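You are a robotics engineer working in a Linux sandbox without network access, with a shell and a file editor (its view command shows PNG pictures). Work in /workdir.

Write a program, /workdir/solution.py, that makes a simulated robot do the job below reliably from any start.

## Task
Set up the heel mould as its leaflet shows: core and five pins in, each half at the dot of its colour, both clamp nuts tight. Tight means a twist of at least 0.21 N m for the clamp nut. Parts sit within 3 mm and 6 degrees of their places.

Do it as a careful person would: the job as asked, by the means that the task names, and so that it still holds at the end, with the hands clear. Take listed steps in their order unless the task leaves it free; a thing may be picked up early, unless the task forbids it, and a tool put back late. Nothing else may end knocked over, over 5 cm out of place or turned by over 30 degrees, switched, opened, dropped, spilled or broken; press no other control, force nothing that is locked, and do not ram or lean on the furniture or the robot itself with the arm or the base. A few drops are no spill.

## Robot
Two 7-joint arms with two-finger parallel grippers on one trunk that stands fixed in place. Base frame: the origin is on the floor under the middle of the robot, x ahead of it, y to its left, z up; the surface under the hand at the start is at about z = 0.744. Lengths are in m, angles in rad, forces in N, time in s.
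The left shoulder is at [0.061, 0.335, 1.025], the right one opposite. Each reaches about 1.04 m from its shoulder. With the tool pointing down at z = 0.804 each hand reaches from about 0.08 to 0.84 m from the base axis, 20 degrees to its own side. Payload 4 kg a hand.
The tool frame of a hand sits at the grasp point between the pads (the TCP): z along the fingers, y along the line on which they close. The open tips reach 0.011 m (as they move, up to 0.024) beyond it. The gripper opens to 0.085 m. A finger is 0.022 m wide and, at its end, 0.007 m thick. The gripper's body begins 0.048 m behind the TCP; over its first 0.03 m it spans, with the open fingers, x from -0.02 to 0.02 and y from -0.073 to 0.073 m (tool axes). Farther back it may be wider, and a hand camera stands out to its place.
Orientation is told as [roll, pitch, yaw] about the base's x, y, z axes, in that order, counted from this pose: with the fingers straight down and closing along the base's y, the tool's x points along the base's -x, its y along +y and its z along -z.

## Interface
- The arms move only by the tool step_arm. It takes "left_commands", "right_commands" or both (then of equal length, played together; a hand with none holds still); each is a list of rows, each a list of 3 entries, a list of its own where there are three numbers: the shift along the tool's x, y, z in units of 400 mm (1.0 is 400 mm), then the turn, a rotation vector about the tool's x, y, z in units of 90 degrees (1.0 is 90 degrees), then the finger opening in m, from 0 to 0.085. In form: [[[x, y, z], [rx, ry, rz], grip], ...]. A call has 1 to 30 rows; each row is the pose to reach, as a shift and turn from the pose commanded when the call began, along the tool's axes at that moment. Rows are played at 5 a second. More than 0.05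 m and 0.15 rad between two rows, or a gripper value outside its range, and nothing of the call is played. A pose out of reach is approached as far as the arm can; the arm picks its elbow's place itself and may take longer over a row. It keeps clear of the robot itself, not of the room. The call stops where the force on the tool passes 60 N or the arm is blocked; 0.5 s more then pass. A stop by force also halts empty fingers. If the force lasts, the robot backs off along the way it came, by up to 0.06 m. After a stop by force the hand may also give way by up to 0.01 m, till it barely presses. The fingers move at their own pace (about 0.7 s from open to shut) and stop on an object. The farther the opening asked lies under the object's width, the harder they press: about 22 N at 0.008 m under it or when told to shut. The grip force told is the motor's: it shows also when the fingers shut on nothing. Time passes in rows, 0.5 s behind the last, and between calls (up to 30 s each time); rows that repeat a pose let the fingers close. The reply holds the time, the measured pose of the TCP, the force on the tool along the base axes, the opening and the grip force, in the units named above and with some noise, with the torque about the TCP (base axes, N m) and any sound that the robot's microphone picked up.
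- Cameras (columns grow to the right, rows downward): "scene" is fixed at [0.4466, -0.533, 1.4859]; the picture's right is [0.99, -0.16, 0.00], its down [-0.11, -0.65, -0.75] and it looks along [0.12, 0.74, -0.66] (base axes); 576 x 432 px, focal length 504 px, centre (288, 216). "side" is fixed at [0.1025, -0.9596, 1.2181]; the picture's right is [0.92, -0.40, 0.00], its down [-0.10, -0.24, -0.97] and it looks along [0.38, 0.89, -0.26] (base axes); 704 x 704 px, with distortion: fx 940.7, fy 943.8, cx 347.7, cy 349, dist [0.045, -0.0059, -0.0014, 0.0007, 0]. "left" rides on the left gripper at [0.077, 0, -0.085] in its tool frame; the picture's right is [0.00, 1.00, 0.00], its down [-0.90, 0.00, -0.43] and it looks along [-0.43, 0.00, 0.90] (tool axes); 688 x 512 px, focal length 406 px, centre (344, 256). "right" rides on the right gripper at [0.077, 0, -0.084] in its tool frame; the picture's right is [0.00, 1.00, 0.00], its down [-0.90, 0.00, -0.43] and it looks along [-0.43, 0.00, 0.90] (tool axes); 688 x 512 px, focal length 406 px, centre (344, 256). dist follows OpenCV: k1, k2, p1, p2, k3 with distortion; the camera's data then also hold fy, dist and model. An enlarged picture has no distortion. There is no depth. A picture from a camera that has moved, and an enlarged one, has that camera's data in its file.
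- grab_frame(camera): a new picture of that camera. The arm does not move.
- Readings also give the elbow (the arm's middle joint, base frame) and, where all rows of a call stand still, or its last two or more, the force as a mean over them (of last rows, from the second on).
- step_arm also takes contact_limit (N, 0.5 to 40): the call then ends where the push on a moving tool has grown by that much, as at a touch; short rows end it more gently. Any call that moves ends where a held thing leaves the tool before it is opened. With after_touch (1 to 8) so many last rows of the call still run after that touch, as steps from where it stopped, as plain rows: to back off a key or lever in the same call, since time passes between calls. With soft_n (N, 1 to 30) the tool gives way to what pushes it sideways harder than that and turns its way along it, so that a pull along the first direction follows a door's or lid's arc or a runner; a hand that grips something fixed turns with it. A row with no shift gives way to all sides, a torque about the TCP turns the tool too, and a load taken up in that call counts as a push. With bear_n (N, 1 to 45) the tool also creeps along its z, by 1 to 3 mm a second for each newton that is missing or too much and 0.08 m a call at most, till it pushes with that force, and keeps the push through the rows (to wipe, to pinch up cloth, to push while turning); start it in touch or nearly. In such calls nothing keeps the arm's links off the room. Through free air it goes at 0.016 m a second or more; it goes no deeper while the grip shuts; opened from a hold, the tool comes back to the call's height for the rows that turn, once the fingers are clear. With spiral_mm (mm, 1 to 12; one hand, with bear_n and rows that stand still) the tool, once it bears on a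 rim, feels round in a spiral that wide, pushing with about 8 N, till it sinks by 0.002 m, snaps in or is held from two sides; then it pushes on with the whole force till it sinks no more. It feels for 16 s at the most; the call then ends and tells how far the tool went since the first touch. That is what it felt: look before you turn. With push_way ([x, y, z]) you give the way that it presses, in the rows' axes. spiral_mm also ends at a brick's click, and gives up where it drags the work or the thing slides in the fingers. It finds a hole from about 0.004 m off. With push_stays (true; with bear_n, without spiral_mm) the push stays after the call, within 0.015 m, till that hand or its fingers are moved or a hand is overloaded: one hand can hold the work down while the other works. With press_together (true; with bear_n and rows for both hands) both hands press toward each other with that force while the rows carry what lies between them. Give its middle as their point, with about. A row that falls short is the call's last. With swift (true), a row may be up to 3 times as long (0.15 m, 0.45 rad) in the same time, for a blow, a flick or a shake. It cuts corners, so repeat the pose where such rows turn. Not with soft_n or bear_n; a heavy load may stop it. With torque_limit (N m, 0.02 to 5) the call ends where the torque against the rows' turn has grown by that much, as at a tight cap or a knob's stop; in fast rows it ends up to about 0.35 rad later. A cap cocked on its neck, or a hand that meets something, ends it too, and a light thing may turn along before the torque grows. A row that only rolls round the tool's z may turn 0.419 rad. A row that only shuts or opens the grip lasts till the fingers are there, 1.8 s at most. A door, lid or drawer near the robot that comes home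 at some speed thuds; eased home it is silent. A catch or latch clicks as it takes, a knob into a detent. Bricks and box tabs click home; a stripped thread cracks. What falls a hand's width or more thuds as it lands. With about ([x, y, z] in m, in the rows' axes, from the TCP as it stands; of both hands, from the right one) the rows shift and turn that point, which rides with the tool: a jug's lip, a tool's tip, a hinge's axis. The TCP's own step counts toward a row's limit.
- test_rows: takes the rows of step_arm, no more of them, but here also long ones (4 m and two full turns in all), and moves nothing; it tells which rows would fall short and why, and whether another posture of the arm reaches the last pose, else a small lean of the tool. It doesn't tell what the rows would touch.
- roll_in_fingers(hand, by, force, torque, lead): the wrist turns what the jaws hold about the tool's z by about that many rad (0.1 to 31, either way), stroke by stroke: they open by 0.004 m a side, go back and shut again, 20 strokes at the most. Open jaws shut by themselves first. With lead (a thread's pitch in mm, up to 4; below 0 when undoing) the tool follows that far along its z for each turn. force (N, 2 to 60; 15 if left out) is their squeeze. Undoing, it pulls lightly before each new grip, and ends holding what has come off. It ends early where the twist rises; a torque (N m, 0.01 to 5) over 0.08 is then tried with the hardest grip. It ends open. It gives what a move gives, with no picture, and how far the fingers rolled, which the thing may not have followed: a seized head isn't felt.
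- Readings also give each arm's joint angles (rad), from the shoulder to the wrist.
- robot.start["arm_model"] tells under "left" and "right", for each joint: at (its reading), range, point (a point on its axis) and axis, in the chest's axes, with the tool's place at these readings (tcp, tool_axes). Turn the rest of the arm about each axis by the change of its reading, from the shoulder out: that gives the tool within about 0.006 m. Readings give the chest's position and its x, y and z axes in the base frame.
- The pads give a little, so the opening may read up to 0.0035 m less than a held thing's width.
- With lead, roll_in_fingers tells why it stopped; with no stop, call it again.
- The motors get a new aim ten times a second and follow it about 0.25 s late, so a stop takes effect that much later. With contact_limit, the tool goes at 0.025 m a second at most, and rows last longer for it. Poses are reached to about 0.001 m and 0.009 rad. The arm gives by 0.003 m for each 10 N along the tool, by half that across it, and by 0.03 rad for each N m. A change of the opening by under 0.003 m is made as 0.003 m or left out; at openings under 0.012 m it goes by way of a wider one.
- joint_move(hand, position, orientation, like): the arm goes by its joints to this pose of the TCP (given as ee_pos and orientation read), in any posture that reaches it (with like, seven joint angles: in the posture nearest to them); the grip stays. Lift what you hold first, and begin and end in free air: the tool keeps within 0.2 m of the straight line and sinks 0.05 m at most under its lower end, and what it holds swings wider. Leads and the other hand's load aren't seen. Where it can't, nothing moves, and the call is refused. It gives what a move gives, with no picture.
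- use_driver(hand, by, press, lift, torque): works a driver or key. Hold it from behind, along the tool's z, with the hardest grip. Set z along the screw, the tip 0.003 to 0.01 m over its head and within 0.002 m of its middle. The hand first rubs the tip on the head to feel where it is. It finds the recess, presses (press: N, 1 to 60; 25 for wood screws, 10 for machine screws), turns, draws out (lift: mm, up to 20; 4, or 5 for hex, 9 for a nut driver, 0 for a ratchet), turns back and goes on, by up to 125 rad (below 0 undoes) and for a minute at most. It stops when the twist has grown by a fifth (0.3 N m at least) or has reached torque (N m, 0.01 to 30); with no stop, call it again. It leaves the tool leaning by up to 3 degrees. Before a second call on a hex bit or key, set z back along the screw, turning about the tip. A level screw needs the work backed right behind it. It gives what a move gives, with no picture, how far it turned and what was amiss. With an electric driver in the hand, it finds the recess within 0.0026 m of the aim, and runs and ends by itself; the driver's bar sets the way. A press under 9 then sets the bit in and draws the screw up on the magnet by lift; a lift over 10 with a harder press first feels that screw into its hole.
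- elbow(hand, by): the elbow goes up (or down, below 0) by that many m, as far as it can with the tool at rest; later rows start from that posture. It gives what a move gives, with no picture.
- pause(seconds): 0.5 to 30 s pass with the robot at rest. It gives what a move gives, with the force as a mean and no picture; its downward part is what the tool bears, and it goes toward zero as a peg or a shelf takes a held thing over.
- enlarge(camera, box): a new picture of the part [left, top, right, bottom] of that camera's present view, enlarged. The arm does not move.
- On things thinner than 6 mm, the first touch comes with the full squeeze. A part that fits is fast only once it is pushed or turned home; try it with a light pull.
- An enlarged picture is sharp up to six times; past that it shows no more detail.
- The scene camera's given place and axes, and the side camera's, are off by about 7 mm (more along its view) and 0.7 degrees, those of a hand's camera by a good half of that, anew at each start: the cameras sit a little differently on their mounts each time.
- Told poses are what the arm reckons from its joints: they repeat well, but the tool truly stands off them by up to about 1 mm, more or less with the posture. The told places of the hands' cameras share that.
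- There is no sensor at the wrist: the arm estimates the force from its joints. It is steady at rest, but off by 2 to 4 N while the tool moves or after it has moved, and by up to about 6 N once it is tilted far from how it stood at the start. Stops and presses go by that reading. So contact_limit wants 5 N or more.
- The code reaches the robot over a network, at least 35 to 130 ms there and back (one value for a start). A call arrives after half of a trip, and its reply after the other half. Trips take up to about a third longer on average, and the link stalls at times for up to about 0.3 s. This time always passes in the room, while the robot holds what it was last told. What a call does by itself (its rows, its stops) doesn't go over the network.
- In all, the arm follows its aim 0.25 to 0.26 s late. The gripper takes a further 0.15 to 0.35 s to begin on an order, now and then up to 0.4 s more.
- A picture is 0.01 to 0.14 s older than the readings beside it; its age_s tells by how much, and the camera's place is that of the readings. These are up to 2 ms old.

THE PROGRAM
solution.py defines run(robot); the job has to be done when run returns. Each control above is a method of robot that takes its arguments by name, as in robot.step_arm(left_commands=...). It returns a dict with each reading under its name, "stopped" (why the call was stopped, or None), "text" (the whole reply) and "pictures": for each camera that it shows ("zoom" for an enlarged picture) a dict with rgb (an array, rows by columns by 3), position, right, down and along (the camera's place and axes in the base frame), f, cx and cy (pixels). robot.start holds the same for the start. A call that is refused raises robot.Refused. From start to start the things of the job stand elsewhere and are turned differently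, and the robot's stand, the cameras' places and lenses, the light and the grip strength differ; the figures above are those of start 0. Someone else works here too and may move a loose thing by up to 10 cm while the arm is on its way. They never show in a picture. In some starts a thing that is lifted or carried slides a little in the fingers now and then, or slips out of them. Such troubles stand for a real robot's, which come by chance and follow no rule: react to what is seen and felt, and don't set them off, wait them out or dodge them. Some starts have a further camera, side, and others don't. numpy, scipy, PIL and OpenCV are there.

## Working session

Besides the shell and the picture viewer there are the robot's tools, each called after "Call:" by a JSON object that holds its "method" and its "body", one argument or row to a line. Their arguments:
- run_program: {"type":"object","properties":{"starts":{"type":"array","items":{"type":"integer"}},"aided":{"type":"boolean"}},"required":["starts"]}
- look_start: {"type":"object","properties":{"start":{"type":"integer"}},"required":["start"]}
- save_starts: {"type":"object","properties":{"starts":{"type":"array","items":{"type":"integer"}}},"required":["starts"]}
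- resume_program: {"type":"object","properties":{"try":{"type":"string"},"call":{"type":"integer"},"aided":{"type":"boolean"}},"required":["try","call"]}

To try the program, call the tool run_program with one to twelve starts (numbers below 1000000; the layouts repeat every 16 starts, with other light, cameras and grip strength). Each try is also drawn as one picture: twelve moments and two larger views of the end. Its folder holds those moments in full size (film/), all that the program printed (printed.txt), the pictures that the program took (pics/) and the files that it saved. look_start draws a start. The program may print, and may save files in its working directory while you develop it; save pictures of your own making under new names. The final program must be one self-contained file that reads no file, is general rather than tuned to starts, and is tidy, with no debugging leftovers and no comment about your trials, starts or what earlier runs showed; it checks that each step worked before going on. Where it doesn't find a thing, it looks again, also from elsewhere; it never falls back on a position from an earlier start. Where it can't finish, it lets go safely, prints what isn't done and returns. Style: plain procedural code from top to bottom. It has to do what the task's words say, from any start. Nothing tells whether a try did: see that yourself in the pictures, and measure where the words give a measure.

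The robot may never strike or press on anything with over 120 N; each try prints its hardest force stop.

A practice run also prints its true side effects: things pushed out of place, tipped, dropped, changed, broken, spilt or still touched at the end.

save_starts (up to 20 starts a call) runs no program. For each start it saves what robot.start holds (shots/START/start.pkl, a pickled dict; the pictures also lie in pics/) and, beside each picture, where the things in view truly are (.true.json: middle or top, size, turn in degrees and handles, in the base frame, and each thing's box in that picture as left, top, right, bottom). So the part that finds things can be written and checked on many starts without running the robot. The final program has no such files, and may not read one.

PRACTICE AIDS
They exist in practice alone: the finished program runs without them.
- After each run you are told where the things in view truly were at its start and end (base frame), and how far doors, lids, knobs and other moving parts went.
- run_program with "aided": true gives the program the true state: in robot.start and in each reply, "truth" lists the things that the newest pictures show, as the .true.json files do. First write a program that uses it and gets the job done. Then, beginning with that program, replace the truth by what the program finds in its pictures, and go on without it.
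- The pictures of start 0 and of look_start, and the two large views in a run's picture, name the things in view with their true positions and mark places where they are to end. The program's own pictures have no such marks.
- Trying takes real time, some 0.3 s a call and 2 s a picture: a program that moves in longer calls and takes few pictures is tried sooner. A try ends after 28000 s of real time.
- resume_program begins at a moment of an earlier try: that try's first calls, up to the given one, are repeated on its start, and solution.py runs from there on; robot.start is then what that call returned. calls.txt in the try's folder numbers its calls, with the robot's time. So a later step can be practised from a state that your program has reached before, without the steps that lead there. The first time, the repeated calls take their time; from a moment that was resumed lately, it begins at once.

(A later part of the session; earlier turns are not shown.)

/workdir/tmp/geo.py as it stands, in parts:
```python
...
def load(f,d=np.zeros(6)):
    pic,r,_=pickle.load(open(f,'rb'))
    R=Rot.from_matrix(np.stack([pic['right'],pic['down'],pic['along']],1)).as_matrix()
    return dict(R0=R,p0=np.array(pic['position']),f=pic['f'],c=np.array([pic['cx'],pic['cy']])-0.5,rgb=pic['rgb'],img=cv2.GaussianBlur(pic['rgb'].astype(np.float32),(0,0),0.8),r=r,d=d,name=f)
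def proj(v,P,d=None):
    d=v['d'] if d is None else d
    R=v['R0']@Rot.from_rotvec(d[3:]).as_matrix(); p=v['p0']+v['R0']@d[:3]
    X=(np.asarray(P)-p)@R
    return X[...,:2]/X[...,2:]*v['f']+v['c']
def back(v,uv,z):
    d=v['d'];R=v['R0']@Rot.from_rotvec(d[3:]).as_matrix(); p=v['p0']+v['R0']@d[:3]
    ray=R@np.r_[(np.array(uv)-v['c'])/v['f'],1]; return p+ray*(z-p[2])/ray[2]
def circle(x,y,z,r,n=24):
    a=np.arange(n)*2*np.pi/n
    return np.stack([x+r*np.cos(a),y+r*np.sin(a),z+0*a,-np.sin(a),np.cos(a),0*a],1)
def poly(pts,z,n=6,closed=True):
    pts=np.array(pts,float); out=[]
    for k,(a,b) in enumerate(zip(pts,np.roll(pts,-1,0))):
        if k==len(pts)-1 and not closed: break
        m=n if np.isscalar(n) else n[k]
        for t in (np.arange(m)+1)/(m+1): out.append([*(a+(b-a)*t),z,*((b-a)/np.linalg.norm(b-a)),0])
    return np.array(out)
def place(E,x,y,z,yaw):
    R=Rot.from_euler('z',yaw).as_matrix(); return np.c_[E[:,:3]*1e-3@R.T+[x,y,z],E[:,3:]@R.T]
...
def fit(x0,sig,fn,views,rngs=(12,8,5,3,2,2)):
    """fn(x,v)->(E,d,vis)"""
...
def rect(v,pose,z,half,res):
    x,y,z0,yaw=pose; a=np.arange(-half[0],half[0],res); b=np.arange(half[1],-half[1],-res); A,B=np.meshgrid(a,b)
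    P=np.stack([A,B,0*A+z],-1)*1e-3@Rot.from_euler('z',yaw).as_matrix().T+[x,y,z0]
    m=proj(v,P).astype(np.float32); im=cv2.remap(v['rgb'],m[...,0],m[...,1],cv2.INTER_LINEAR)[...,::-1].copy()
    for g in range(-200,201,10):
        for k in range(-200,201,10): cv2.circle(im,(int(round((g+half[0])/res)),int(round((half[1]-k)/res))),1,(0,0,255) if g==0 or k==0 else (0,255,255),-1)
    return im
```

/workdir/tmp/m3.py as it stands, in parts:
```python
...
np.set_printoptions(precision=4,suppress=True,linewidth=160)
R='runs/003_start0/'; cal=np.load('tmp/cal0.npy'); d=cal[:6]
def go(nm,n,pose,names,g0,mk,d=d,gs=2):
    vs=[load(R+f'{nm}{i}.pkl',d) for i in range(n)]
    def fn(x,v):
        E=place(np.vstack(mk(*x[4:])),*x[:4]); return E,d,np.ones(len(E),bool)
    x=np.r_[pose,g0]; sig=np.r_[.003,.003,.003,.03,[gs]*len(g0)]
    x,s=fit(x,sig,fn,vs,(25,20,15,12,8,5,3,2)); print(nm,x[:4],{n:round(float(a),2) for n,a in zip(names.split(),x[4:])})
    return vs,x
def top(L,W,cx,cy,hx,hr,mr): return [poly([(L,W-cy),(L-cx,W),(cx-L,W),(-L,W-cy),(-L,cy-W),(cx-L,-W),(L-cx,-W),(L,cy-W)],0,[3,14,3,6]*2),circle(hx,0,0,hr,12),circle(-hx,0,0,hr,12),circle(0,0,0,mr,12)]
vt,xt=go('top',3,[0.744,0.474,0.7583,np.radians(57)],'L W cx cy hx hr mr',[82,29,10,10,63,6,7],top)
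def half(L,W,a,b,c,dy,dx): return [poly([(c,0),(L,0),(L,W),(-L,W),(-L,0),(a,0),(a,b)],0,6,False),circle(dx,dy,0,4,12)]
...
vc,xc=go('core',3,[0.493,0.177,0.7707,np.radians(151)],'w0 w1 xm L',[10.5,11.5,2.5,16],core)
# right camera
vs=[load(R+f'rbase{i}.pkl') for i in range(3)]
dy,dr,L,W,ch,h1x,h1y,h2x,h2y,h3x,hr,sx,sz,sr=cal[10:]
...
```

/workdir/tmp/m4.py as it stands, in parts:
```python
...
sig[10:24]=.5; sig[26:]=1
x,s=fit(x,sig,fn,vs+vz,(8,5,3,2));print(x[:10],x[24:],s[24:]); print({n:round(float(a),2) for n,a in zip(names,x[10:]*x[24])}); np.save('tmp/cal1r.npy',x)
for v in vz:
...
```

View /workdir/tmp/a.png

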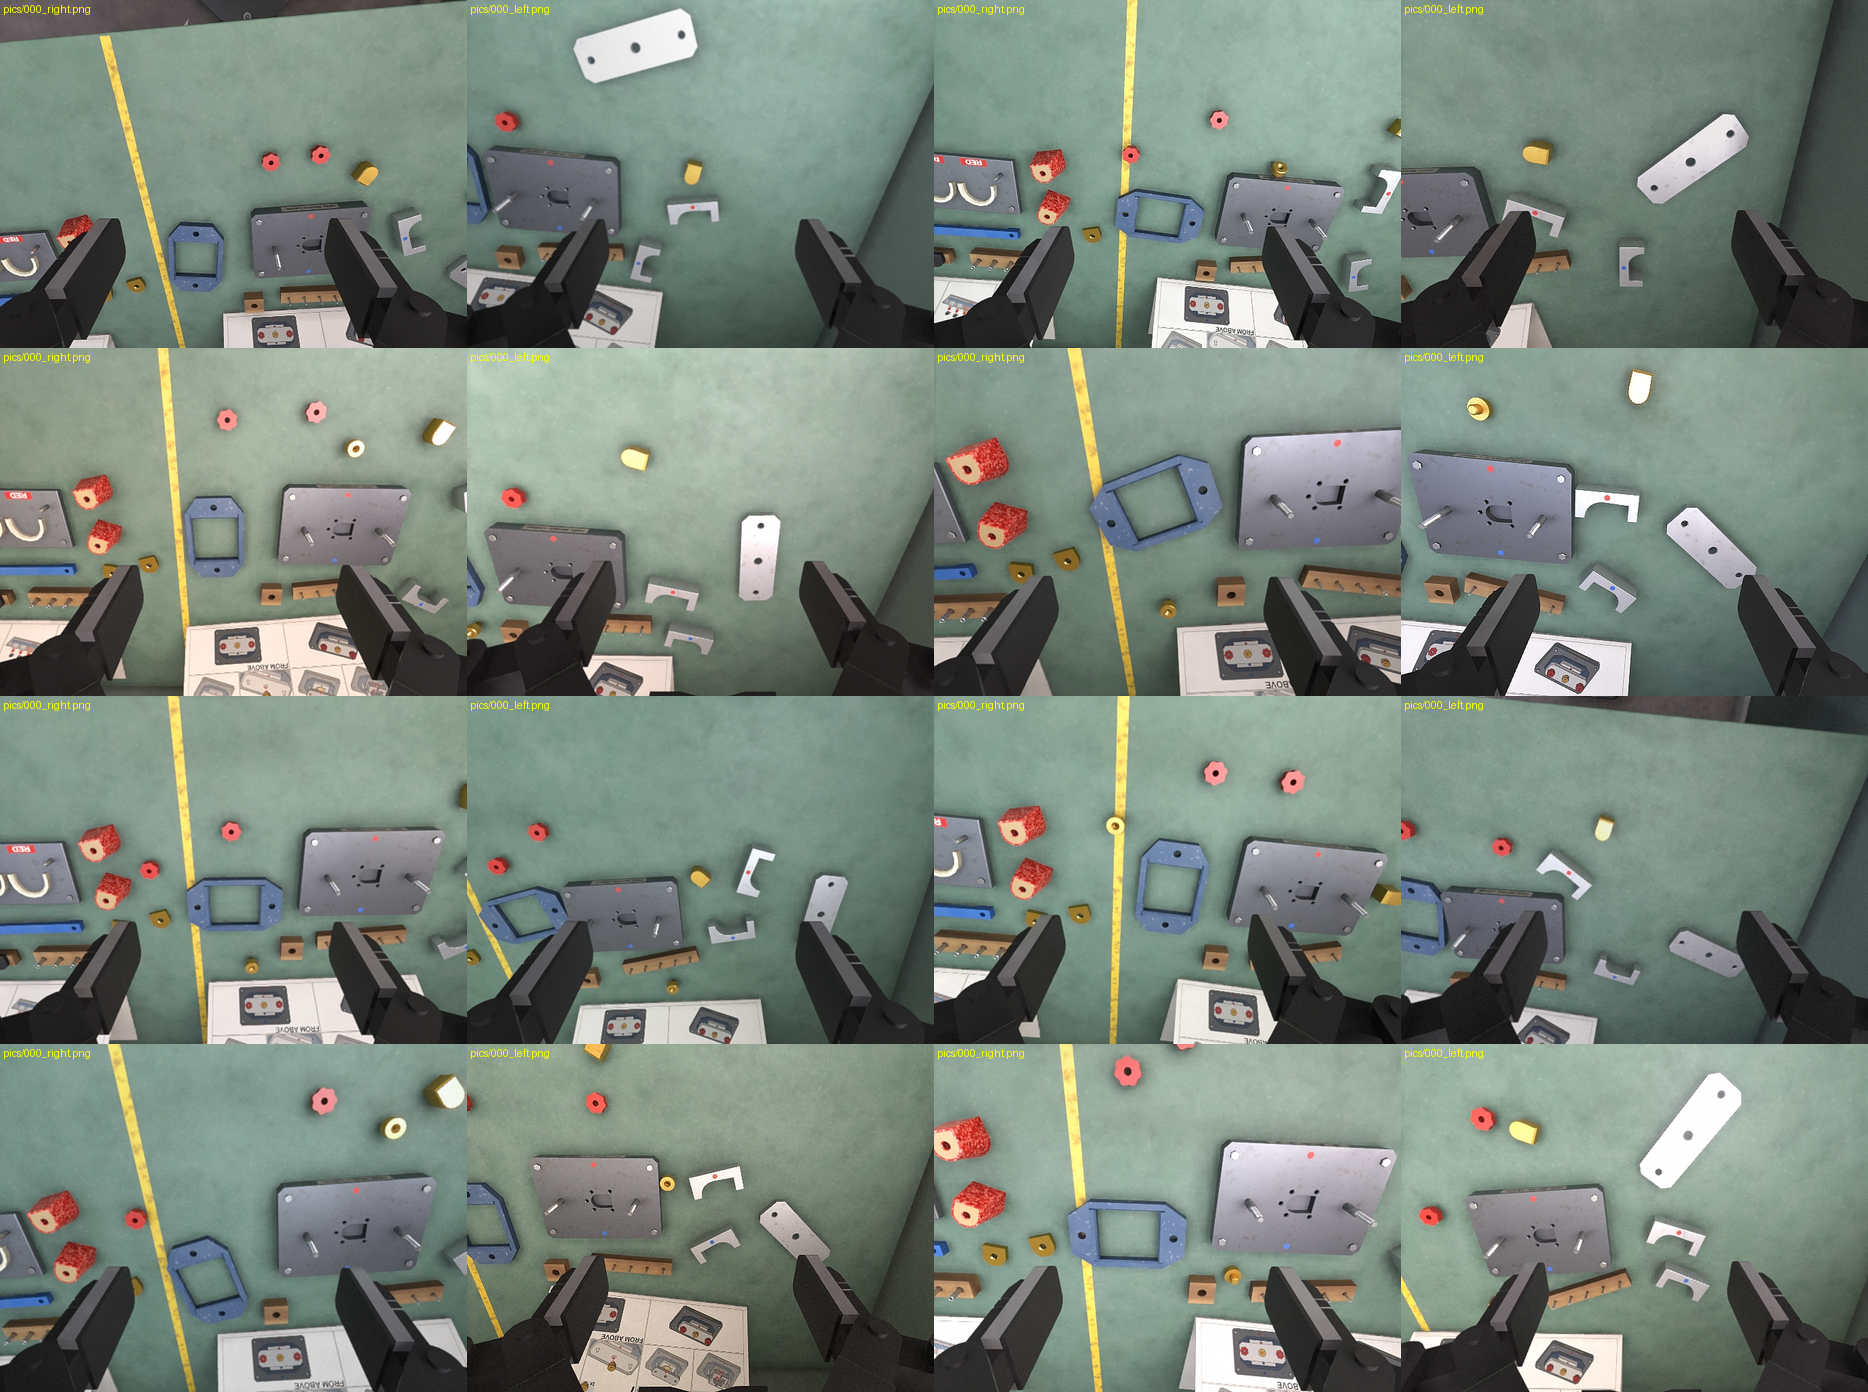

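```bash
cd /workdir; python3 - <<'E'
import pickle,json,numpy as np
for s in range(16,32):
    d=pickle.load(open(f'shots/{s}/start.pkl','rb')); t=json.load(open(f'shots/{s}/pics/000_scene.true.json'))
    b=[x for x in t['things'] if x['name']=='sprue bush'][0]
    print(s,list(d['pictures']),[(p['f'],p['rgb'].shape[:2],'dist' in p,(p['position']-d[h+'_ee_pos']).round(3).tolist(),p['along'].round(2).tolist()) for h in('left',) for p in [d['pictures'][h]]],d['pictures']['right']['f'],b['centre'],b['tilt'])
E
cat > tmp/m5.py <<'E'
import sys; sys.path.insert(0,'tmp')
from geo import *
np.set_printoptions(precision=4,suppress=True,linewidth=160)
R='runs/003_start0/'; cal=np.load('tmp/cal0.npy')
L,W,ch=105,75,8
E0=np.vstack([circle(0,s*64,0,4,12) for s in(1,-1)]+[circle(a,b,0,3.4,12) for a,b in[(-20.3,17.6),(-20.3,-17.6),(11.5,16.3),(11.5,-16.3),(22,0)]]+[poly([(L,W-ch),(L-ch,W),(ch-L,W),(-L,W-ch),(-L,ch-W),(ch-L,-W),(L-ch,-W),(L,ch-W)],0,[2,14,2,10]*2)]+[circle(s*65,0,54,2.9,8) for s in(1,-1)])
vs=[load(R+f'base{i}.pkl') for i in range(7)]
x,s=fit(cal[:10]-np.eye(10)[2]*0.0095,[.005]*3+[.01]*7,lambda x,v:(place(E0,*x[6:]),x[:6],np.ones(len(E0),bool)),vs); print(x); d=x[:6]; np.save('tmp/cal0l.npy',x)
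src=open('tmp/m3.py').read(); exec(src[src.index('def go'):src.index('# right camera')])
dr_=np.load('tmp/cal1r.npy')[:6]
def frame(L,W,cx,cy,hx,hr): return [poly([(L,W-cy),(L-cx,W),(cx-L,W),(-L,W-cy),(-L,cy-W),(cx-L,-W),(L-cx,-W),(L,cy-W)],0,[5,14,5,6]*2),circle(hx,0,0,hr,12),circle(-hx,0,0,hr,12)]
vf,xf=go('frame',4,[0.683,-0.115,0.7573,np.radians(-4)],'L W cx cy hx hr',[82,52,31,22,65,6],frame,dr_)
vk,xk=go('rack',2,[0.778,0.139,0.7604,np.radians(-87)],'L W p r',[80,15,32,3],lambda L,W,p,r:[poly([(L,W),(-L,W),(-L,-W),(L,-W)],0,[14,4]*2)]+[circle(i*p,0,0,r,12) for i in range(-2,3)],gs=0.3)
def nut(r0,a,hr):
    t=np.arange(70)*2*np.pi/70; r=r0+a*np.cos(7*t); return [poly(np.c_[r*np.cos(t),r*np.sin(t)],0,1),circle(0,0,0,hr)]
vn,xn=go('nut',3,[0.462,0.098,0.7624,np.radians(144)],'r0 a hr',[13.9,1.1,4.4],nut,gs=0.3)
b=load(R+'bush2.pkl',d)
A=np.hstack([rect(vf[0],xf[:4],-4,(64,56),1/5),rect(vn[0],xn[:4],0,(20,20),1/14)[:560],rect(load(R+'bush0.pkl',d),[0.725,0.198,0.755,0],0,(20,20),1/14)[:560]])
cv2.imwrite('tmp/a.png',A)
v=load('runs/002_start0/leaf.pkl',d)
for u in[(1573-1408,912-704),(1950-1408,891-704)]: print(back(v,u,0.747))
v=load('runs/002_start0/leaf.pkl',d)
for u in[(1548-1408,1206-704)]: print(back(v,u,1.01))
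E
python3 tmp/m5.py | grep -v median
```

```text
16 ['scene', 'right', 'left', 'side'] [(405.9, (512, 688), False, [-0.076, 0.0, 0.085], [0.43, 0.0, -0.9])] 405.9 [0.725, 0.198, 0.758] 61
17 ['scene', 'right', 'left', 'side'] [(405.9, (512, 688), False, [-0.076, 0.0, 0.084], [0.43, 0.0, -0.9])] 405.9 [0.546, -0.399, 0.753] 0
18 ['scene', 'right', 'left', 'side'] [(405.9, (512, 688), False, [-0.076, 0.0, 0.085], [0.43, -0.0, -0.9])] 405.9 [0.545, -0.15, 0.741] 61
19 ['scene', 'right', 'left', 'side'] [(405.9, (512, 688), False, [-0.076, 0.0, 0.085], [0.43, 0.0, -0.9])] 405.9 [0.54, 0.022, 0.744] 0
20 ['scene', 'right', 'left', 'side'] [(405.9, (512, 688), False, [-0.076, 0.0, 0.085], [0.43, 0.0, -0.9])] 405.9 [0.422, -0.015, 0.763] 0
21 ['scene', 'right', 'left', 'side'] [(405.9, (512, 688), False, [-0.077, 0.0, 0.084], [0.43, -0.0, -0.9])] 405.9 [0.825, -0.209, 0.76] 0
22 ['scene', 'right', 'left', 'side'] [(405.9, (512, 688), False, [-0.076, 0.0, 0.085], [0.43, 0.0, -0.9])] 405.9 [0.764, -0.118, 0.75] 0
23 ['scene', 'right', 'left', 'side'] [(405.9, (512, 688), False, [-0.076, 0.0, 0.084], [0.43, -0.0, -0.9])] 405.9 [0.461, -0.026, 0.753] 180
24 ['scene', 'right', 'left', 'side'] [(405.9, (512, 688), False, [-0.076, 0.0, 0.085], [0.43, 0.0, -0.9])] 405.9 [0.789, -0.229, 0.748] 0
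25 ['scene', 'right', 'left', 'side'] [(405.9, (512, 688), False, [-0.077, 0.0, 0.084], [0.43, -0.0, -0.9])] 405.9 [0.827, 0.14, 0.75] 0
26 ['scene', 'right', 'left', 'side'] [(405.9, (512, 688), False, [-0.076, 0.001, 0.084], [0.43, -0.0, -0.9])] 405.9 [0.488, -0.36, 0.745] 0
27 ['scene', 'right', 'left', 'side'] [(405.9, (512, 688), False, [-0.077, 0.0, 0.085], [0.43, -0.0, -0.9])] 405.9 [0.792, -0.375, 0.761] 0
28 ['scene', 'right', 'left', 'side'] [(405.9, (512, 688), False, [-0.076, 0.0, 0.084], [0.43, 0.0, -0.9])] 405.9 [0.478, -0.004, 0.745] 0
29 ['scene', 'right', 'left', 'side'] [(405.9, (512, 688), False, [-0.076, 0.0, 0.084], [0.43, -0.0, -0.9])] 405.9 [0.528, 0.007, 0.747] 0
30 ['scene', 'right', 'left', 'side'] [(405.9, (512, 688), False, [-0.076, -0.0, 0.085], [0.43, 0.0, -0.9])] 405.9 [0.712, -0.042, 0.746] 180
31 ['scene', 'right', 'left', 'side'] [(405.9, (512, 688), False, [-0.076, 0.0, 0.084], [0.43, 0.0, -0.9])] 405.9 [0.494, -0.157, 0.752] 0
[ 0.0008 -0.0068 -0.007   0.002  -0.0028 -0.0044  0.6375  0.1     0.7671 -1.4873]
top [0.7436 0.4735 0.7587 0.9887] {'L': 82.15, 'W': 29.15, 'cx': 10.12, 'cy': 10.09, 'hx': 64.99, 'hr': 5.76, 'mr': 7.41}
blue [ 0.6073  0.3008  0.771  -2.7511] {'L': 42.74, 'W': 39.68, 'a': -30.25, 'b': 24.0, 'c': 31.0, 'dy': 32.89, 'dx': -0.4}
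red [ 0.5294  0.4309  0.771  -0.6831] {'L': 42.82, 'W': 39.65, 'a': -30.21, 'b': 24.0, 'c': 31.0, 'dy': 32.38, 'dx': 0.01}
core [0.4926 0.1776 0.7714 2.6498] {'w0': 10.77, 'w1': 11.47, 'xm': 3.63, 'L': 15.67}
frame [ 0.6835 -0.1143  0.7578 -0.0621] {'L': 82.1, 'W': 51.77, 'cx': 30.05, 'cy': 21.74, 'hx': 65.02, 'hr': 5.91}
rack [ 0.7777  0.1387  0.7611 -1.5185] {'L': 80.03, 'W': 15.08, 'p': 31.99, 'r': 3.28}
nut [0.4618 0.0974 0.7626 2.5169] {'r0': 14.02, 'a': 1.03, 'hr': 4.32}
[ 0.8444 -0.0642  0.747 ]
[0.8132 0.3588 0.747 ]
[ 0.9902 -0.0511  1.01  ]
```

View /workdir/tmp/a.png

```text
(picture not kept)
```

```bash
cd /workdir
ls . runs shots | head -60; python3 - <<'E'
import sys; sys.path.insert(0,'tmp')
from geo import *
d=np.load('tmp/cal0l.npy')[:6]
ims=[]
for nm,ax in(('gx12',0),('gy12',1),('gyz40',1),('gyz85',1)):
    v=load(f'runs/004_start0/{nm}.pkl',d); r=v['r']; R=Rot.from_euler('xyz',r['right_orientation']).as_matrix()@np.diag([-1.,1,-1]); p=np.array(r['right_ee_pos'])
    a=np.arange(-80,120,0.5);z=np.arange(-200,30,0.5);A,Z=np.meshgrid(a,z);P=np.zeros(A.shape+(3,));P[...,ax]=A;P[...,2]=Z
    m=proj(v,P*1e-3@R.T+p).astype(np.float32); im=(255*(cv2.remap(v['rgb'],m[...,0],m[...,1],cv2.INTER_LINEAR)/255)**0.6).astype(np.uint8)[...,::-1].copy()
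    for i in range(-80,120,20):
        for k in range(-200,30,20): cv2.circle(im,((i+80)*2,(k+200)*2),1,(0,0,255) if i==0 or k==0 else (0,255,255),-1)
    ims.append(im)
cv2.imwrite('tmp/a.png',np.hstack(ims))
E
```

```text
.:
pics
runs
shots
solution.py
start0
tmp

runs:
002_start0
003_start0
004_start0
005_start0

shots:
0
1
10
11
12
13
14
15
16
17
18
19
2
20
21
22
23
24
25
26
27
28
29
3
30
31
4
5
6
7
8
9
```

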